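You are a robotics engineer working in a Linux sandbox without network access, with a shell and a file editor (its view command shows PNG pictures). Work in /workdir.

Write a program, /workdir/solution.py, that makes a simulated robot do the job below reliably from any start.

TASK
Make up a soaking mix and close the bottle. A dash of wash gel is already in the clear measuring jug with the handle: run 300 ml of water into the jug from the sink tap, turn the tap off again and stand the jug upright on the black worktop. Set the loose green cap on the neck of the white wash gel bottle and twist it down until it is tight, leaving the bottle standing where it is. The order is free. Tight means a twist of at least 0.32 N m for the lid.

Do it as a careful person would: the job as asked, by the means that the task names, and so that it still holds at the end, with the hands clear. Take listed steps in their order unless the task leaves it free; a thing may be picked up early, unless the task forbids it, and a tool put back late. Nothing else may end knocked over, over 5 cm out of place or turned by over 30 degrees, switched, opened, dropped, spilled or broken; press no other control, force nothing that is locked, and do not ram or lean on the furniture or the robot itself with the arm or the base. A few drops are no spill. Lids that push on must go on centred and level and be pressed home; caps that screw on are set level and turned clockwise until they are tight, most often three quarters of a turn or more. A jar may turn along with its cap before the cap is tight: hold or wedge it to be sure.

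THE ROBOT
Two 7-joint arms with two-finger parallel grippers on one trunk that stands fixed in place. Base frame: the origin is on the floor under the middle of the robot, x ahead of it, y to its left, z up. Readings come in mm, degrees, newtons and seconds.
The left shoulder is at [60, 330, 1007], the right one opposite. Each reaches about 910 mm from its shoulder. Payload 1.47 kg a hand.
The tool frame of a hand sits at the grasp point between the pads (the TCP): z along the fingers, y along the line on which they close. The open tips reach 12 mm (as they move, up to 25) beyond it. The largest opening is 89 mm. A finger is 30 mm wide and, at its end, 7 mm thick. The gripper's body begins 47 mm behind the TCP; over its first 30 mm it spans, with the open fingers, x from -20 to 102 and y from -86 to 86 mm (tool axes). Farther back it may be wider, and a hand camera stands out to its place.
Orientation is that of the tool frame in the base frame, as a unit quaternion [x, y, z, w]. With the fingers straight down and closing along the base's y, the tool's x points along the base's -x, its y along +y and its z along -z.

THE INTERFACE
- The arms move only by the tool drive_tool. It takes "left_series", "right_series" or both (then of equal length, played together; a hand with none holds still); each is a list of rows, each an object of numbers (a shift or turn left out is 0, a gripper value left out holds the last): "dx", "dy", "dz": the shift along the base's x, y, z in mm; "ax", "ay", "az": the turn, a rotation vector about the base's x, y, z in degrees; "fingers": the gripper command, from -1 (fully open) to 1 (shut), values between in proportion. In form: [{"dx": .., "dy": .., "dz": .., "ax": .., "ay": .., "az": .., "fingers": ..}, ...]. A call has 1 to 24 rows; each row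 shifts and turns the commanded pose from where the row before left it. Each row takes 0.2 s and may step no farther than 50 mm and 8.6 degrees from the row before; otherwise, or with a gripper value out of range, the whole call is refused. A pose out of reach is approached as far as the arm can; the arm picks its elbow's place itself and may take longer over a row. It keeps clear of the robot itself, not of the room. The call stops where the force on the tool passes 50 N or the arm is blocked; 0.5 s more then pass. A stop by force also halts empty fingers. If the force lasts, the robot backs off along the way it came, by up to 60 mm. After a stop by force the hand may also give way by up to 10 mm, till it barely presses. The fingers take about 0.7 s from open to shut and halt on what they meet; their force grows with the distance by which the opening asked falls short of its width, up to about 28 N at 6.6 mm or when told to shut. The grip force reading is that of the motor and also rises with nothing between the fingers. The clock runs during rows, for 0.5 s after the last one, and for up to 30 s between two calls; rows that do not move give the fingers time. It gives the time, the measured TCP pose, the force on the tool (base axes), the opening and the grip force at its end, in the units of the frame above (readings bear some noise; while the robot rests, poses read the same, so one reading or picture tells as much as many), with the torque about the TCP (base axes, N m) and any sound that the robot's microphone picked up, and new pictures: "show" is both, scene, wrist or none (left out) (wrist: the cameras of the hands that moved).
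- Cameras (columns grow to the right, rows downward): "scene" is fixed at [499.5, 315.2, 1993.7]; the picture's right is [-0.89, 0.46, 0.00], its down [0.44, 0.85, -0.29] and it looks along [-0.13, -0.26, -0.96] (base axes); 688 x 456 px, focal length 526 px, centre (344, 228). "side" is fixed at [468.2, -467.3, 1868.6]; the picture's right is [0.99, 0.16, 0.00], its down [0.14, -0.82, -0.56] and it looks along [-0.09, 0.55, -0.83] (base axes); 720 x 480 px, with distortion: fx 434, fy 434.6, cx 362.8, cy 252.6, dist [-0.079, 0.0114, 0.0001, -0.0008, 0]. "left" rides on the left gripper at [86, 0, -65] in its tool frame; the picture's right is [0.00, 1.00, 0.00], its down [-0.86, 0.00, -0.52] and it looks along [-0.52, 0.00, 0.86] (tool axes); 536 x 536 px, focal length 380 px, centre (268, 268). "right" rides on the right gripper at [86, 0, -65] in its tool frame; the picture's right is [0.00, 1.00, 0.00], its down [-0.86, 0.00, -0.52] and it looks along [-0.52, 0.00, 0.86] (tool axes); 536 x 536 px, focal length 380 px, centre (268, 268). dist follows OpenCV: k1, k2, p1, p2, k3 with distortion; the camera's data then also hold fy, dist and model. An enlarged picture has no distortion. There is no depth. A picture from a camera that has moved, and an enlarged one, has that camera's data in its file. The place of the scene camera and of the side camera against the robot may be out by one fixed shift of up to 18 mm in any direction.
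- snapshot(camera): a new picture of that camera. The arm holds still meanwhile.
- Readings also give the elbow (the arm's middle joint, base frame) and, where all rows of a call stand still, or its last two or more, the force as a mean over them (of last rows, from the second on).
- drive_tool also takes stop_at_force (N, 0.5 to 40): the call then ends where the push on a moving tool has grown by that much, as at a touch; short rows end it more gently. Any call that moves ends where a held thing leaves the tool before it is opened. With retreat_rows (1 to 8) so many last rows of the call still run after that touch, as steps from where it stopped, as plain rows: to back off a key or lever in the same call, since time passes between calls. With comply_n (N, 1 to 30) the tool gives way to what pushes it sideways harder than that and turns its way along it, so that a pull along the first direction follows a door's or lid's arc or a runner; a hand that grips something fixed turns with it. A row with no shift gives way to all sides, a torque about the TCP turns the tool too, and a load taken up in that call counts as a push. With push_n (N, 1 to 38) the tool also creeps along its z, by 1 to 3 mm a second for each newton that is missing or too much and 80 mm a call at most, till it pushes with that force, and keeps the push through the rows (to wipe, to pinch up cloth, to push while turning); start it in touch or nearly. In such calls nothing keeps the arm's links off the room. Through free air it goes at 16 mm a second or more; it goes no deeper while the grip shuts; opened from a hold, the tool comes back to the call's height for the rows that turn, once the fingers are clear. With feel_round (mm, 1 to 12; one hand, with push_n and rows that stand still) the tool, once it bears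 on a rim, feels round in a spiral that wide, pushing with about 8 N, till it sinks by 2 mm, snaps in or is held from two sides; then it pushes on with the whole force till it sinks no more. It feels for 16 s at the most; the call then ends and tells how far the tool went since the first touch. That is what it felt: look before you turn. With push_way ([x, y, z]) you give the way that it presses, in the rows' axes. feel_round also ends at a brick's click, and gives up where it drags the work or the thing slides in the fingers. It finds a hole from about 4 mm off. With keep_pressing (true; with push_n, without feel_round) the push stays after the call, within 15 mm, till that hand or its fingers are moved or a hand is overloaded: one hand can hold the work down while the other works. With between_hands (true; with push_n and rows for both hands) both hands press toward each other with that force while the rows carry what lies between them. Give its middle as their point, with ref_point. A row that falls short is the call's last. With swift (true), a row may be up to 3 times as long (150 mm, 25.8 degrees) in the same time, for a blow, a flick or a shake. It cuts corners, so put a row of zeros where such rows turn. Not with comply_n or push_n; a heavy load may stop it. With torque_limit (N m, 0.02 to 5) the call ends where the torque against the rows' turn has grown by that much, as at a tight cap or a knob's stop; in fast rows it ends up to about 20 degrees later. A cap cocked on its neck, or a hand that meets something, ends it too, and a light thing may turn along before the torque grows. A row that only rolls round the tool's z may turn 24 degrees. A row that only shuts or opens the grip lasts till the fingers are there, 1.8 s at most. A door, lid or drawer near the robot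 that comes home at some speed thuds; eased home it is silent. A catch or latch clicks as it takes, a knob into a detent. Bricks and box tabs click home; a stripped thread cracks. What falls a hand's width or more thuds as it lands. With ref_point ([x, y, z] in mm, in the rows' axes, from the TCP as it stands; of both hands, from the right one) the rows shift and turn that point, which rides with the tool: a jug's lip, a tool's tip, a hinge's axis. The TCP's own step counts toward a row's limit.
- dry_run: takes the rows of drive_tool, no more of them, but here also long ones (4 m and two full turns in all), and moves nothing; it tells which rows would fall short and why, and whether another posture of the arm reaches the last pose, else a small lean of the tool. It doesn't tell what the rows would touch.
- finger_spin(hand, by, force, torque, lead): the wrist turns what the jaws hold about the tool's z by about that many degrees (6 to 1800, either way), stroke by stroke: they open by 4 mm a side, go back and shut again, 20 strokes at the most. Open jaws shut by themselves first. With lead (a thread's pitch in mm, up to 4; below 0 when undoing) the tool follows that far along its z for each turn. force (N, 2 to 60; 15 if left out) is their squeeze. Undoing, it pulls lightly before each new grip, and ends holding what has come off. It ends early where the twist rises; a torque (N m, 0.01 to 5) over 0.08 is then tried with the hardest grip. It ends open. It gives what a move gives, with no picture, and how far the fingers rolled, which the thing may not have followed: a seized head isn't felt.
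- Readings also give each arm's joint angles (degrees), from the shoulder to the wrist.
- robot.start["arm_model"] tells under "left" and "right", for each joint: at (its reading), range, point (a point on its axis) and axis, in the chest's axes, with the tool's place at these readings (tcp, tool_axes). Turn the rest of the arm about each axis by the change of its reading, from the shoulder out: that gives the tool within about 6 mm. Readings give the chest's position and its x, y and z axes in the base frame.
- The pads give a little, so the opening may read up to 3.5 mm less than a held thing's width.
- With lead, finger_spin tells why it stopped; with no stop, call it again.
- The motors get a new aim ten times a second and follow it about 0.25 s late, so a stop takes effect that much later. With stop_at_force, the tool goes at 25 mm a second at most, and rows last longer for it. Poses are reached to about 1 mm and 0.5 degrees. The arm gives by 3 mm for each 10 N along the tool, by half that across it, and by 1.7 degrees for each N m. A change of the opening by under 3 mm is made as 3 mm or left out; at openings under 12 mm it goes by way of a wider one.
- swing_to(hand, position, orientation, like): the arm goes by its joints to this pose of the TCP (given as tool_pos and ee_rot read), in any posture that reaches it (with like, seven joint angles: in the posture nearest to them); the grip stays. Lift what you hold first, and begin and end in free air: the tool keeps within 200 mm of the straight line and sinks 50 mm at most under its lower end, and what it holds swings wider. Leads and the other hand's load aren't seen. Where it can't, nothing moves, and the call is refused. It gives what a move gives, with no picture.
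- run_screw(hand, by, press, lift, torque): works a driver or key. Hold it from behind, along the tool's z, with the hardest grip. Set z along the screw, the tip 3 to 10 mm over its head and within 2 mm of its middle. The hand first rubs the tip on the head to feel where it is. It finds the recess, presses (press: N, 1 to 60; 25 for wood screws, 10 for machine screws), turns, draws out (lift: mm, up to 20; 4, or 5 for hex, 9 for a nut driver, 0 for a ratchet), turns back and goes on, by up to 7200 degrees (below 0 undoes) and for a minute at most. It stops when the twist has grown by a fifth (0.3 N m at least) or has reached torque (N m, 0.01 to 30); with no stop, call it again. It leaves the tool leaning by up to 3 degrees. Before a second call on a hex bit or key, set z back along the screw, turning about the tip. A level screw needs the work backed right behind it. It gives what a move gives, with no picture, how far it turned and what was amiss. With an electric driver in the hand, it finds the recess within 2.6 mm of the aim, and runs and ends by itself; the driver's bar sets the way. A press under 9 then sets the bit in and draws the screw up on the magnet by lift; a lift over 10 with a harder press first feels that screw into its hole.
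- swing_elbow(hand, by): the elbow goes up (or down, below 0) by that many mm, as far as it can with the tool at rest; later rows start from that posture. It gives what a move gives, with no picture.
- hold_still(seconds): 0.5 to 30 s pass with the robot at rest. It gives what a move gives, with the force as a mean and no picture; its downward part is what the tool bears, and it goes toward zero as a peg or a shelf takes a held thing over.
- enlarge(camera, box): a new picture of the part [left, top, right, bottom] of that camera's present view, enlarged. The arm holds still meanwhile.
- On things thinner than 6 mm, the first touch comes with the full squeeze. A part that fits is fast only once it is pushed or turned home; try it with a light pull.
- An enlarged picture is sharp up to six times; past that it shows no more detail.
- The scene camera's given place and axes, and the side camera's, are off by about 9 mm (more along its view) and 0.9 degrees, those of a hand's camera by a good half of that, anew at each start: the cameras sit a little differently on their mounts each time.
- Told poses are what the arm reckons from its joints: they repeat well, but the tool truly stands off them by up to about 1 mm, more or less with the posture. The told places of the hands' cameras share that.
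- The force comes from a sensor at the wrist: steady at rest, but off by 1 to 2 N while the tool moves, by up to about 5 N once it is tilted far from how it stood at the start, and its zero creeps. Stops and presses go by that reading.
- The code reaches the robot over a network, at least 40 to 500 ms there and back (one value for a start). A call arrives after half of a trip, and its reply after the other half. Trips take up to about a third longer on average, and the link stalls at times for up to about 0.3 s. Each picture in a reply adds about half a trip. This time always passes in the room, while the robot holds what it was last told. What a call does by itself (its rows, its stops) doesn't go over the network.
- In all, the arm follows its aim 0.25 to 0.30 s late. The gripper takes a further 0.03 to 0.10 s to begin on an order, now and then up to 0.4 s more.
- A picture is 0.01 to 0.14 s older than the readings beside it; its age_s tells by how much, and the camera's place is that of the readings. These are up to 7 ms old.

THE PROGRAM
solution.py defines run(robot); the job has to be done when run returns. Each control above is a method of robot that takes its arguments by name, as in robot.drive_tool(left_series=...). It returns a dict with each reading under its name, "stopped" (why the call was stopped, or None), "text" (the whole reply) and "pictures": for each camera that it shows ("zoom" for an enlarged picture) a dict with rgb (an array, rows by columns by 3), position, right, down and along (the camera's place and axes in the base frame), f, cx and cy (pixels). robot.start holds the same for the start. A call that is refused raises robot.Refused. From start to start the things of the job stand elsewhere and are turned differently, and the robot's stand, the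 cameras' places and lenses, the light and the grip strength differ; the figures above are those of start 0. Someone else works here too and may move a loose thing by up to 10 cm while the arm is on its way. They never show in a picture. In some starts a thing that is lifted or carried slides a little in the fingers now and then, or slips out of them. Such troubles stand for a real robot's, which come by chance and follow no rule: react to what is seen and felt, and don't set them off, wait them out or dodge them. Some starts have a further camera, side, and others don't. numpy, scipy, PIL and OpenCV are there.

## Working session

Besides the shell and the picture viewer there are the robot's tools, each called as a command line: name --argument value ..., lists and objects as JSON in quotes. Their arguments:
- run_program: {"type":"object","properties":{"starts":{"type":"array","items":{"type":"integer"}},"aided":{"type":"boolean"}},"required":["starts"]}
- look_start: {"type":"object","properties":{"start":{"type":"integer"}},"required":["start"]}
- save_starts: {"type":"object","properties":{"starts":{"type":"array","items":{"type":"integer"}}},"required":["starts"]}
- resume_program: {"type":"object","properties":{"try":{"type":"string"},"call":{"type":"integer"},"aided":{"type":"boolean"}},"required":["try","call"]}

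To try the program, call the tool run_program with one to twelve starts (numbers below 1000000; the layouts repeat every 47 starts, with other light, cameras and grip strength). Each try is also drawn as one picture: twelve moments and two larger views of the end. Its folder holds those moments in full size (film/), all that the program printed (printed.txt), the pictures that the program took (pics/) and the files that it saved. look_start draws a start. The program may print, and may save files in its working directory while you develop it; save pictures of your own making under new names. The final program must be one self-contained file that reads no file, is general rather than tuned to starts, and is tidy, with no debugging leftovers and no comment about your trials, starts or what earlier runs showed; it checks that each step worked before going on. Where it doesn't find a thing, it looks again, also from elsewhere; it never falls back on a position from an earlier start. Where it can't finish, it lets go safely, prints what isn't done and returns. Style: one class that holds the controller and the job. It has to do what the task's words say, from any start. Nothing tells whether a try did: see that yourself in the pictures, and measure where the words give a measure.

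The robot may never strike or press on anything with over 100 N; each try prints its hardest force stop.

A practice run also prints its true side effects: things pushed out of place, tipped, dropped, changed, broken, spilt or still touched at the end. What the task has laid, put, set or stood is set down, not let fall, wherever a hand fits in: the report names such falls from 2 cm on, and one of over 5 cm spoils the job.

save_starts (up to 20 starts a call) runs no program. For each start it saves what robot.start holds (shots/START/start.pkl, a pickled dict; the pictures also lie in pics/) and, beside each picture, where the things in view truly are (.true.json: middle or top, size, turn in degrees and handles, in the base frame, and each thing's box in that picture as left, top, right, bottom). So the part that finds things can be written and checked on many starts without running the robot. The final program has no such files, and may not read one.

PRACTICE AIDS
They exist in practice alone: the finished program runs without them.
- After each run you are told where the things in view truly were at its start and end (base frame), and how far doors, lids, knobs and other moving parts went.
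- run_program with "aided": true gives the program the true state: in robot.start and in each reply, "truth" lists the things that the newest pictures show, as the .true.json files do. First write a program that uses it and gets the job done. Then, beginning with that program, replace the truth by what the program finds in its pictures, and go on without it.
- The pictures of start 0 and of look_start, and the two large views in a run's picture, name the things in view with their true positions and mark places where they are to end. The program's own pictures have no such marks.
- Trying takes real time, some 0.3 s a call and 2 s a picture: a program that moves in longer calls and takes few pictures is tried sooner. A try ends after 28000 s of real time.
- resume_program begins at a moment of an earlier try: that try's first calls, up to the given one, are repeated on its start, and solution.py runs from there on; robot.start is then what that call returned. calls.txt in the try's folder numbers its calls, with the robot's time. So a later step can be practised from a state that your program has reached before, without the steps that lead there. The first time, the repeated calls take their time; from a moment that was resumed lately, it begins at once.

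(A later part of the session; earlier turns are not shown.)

View /tmp/ends2.png

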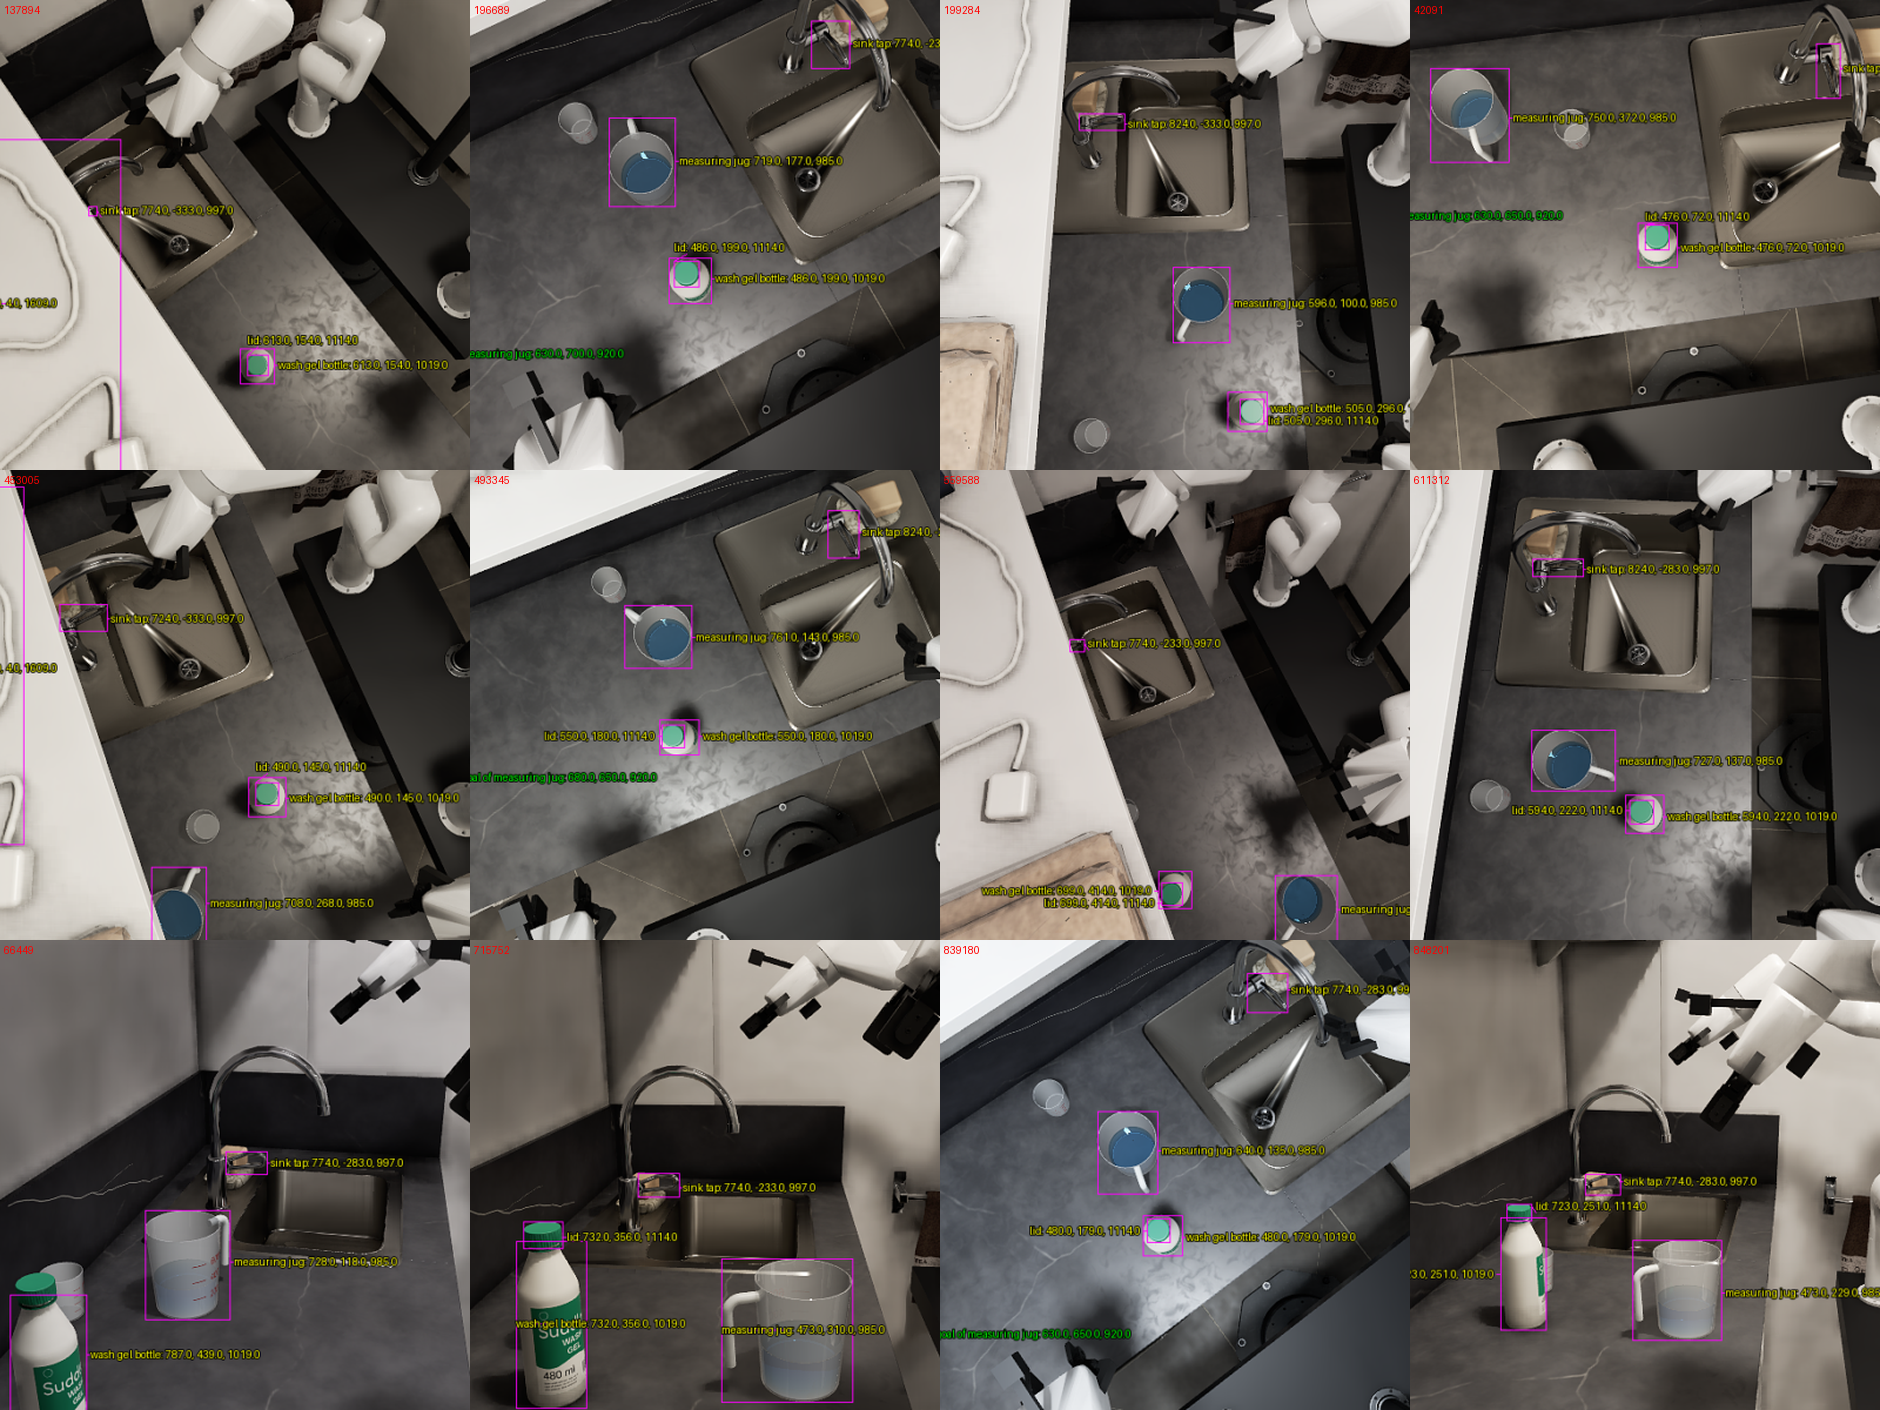

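View /tmp/caps2.png

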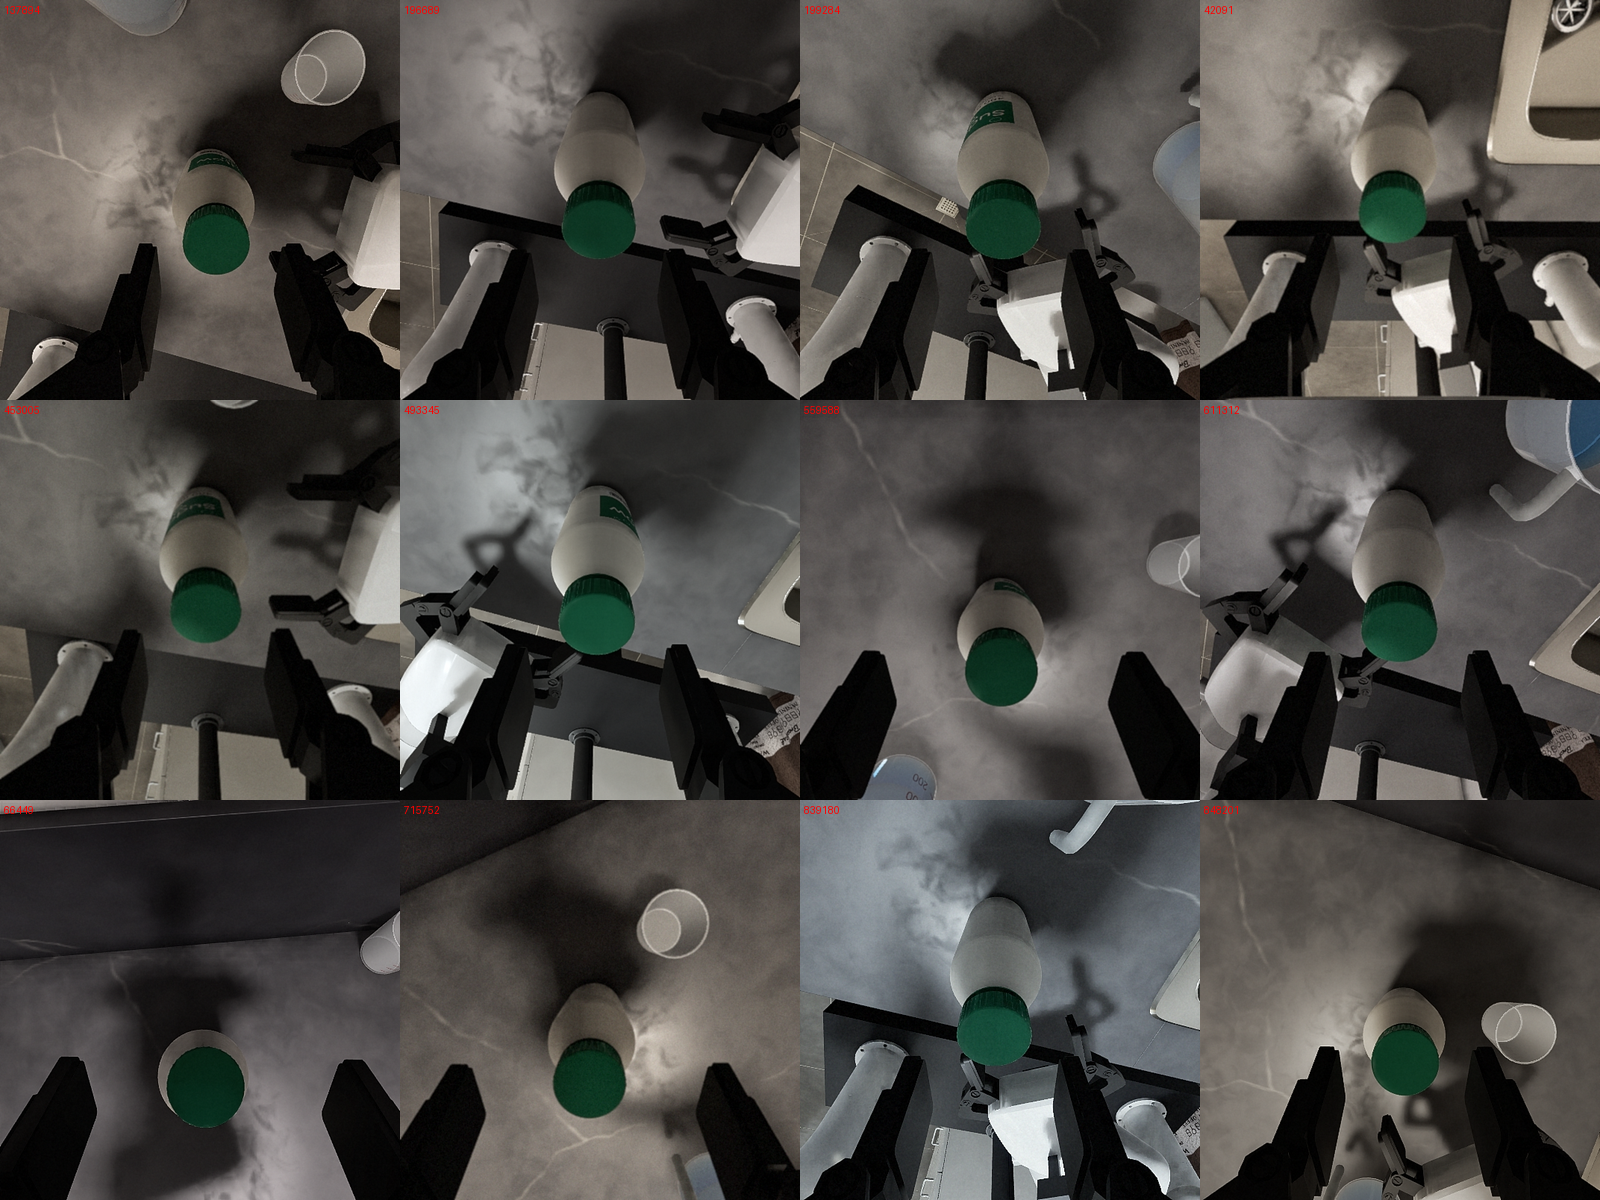

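View /workdir/runs/052_start66449/film.png

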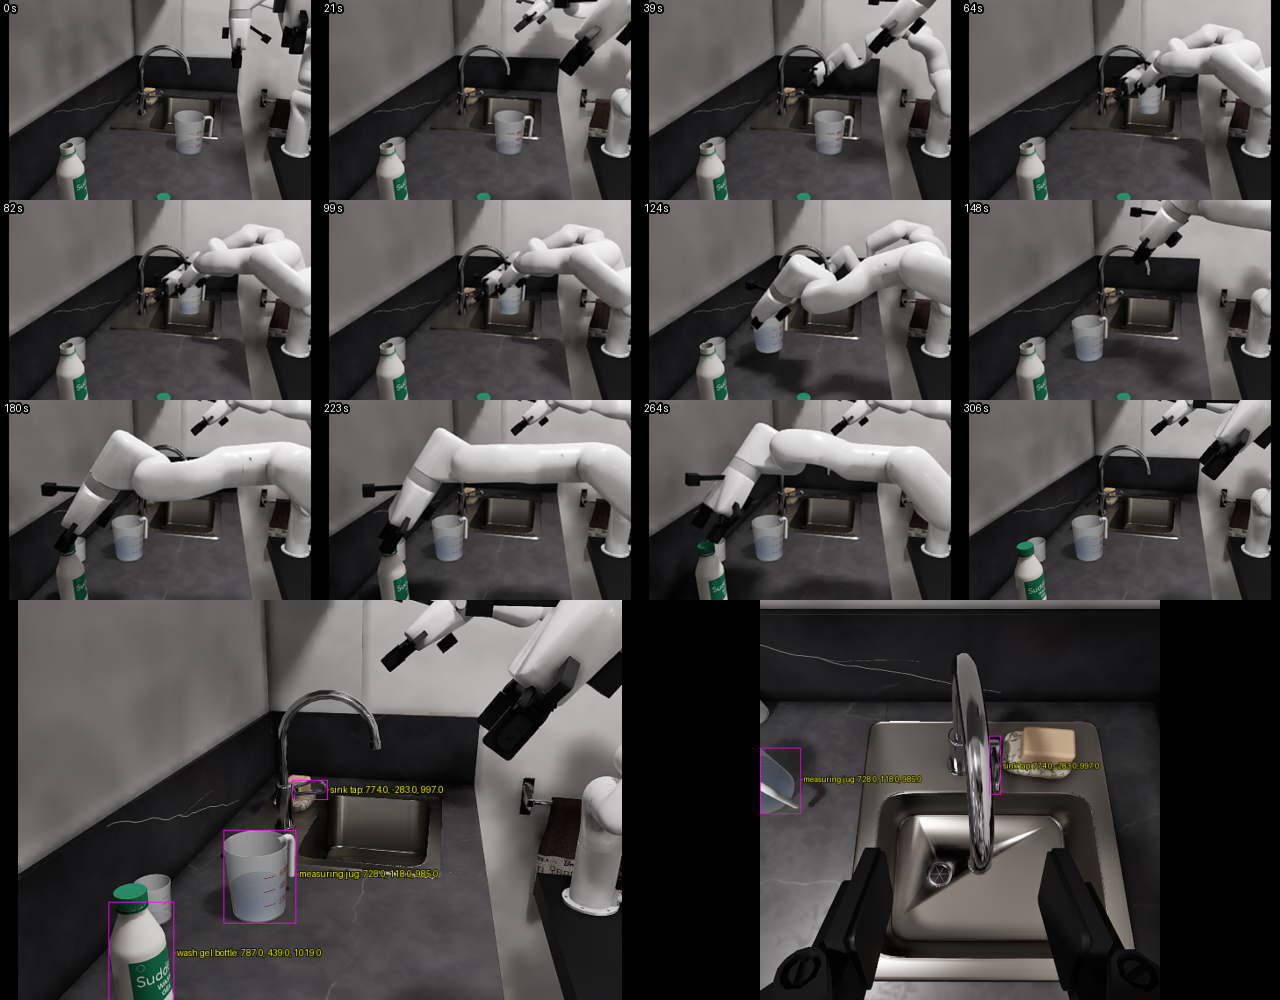

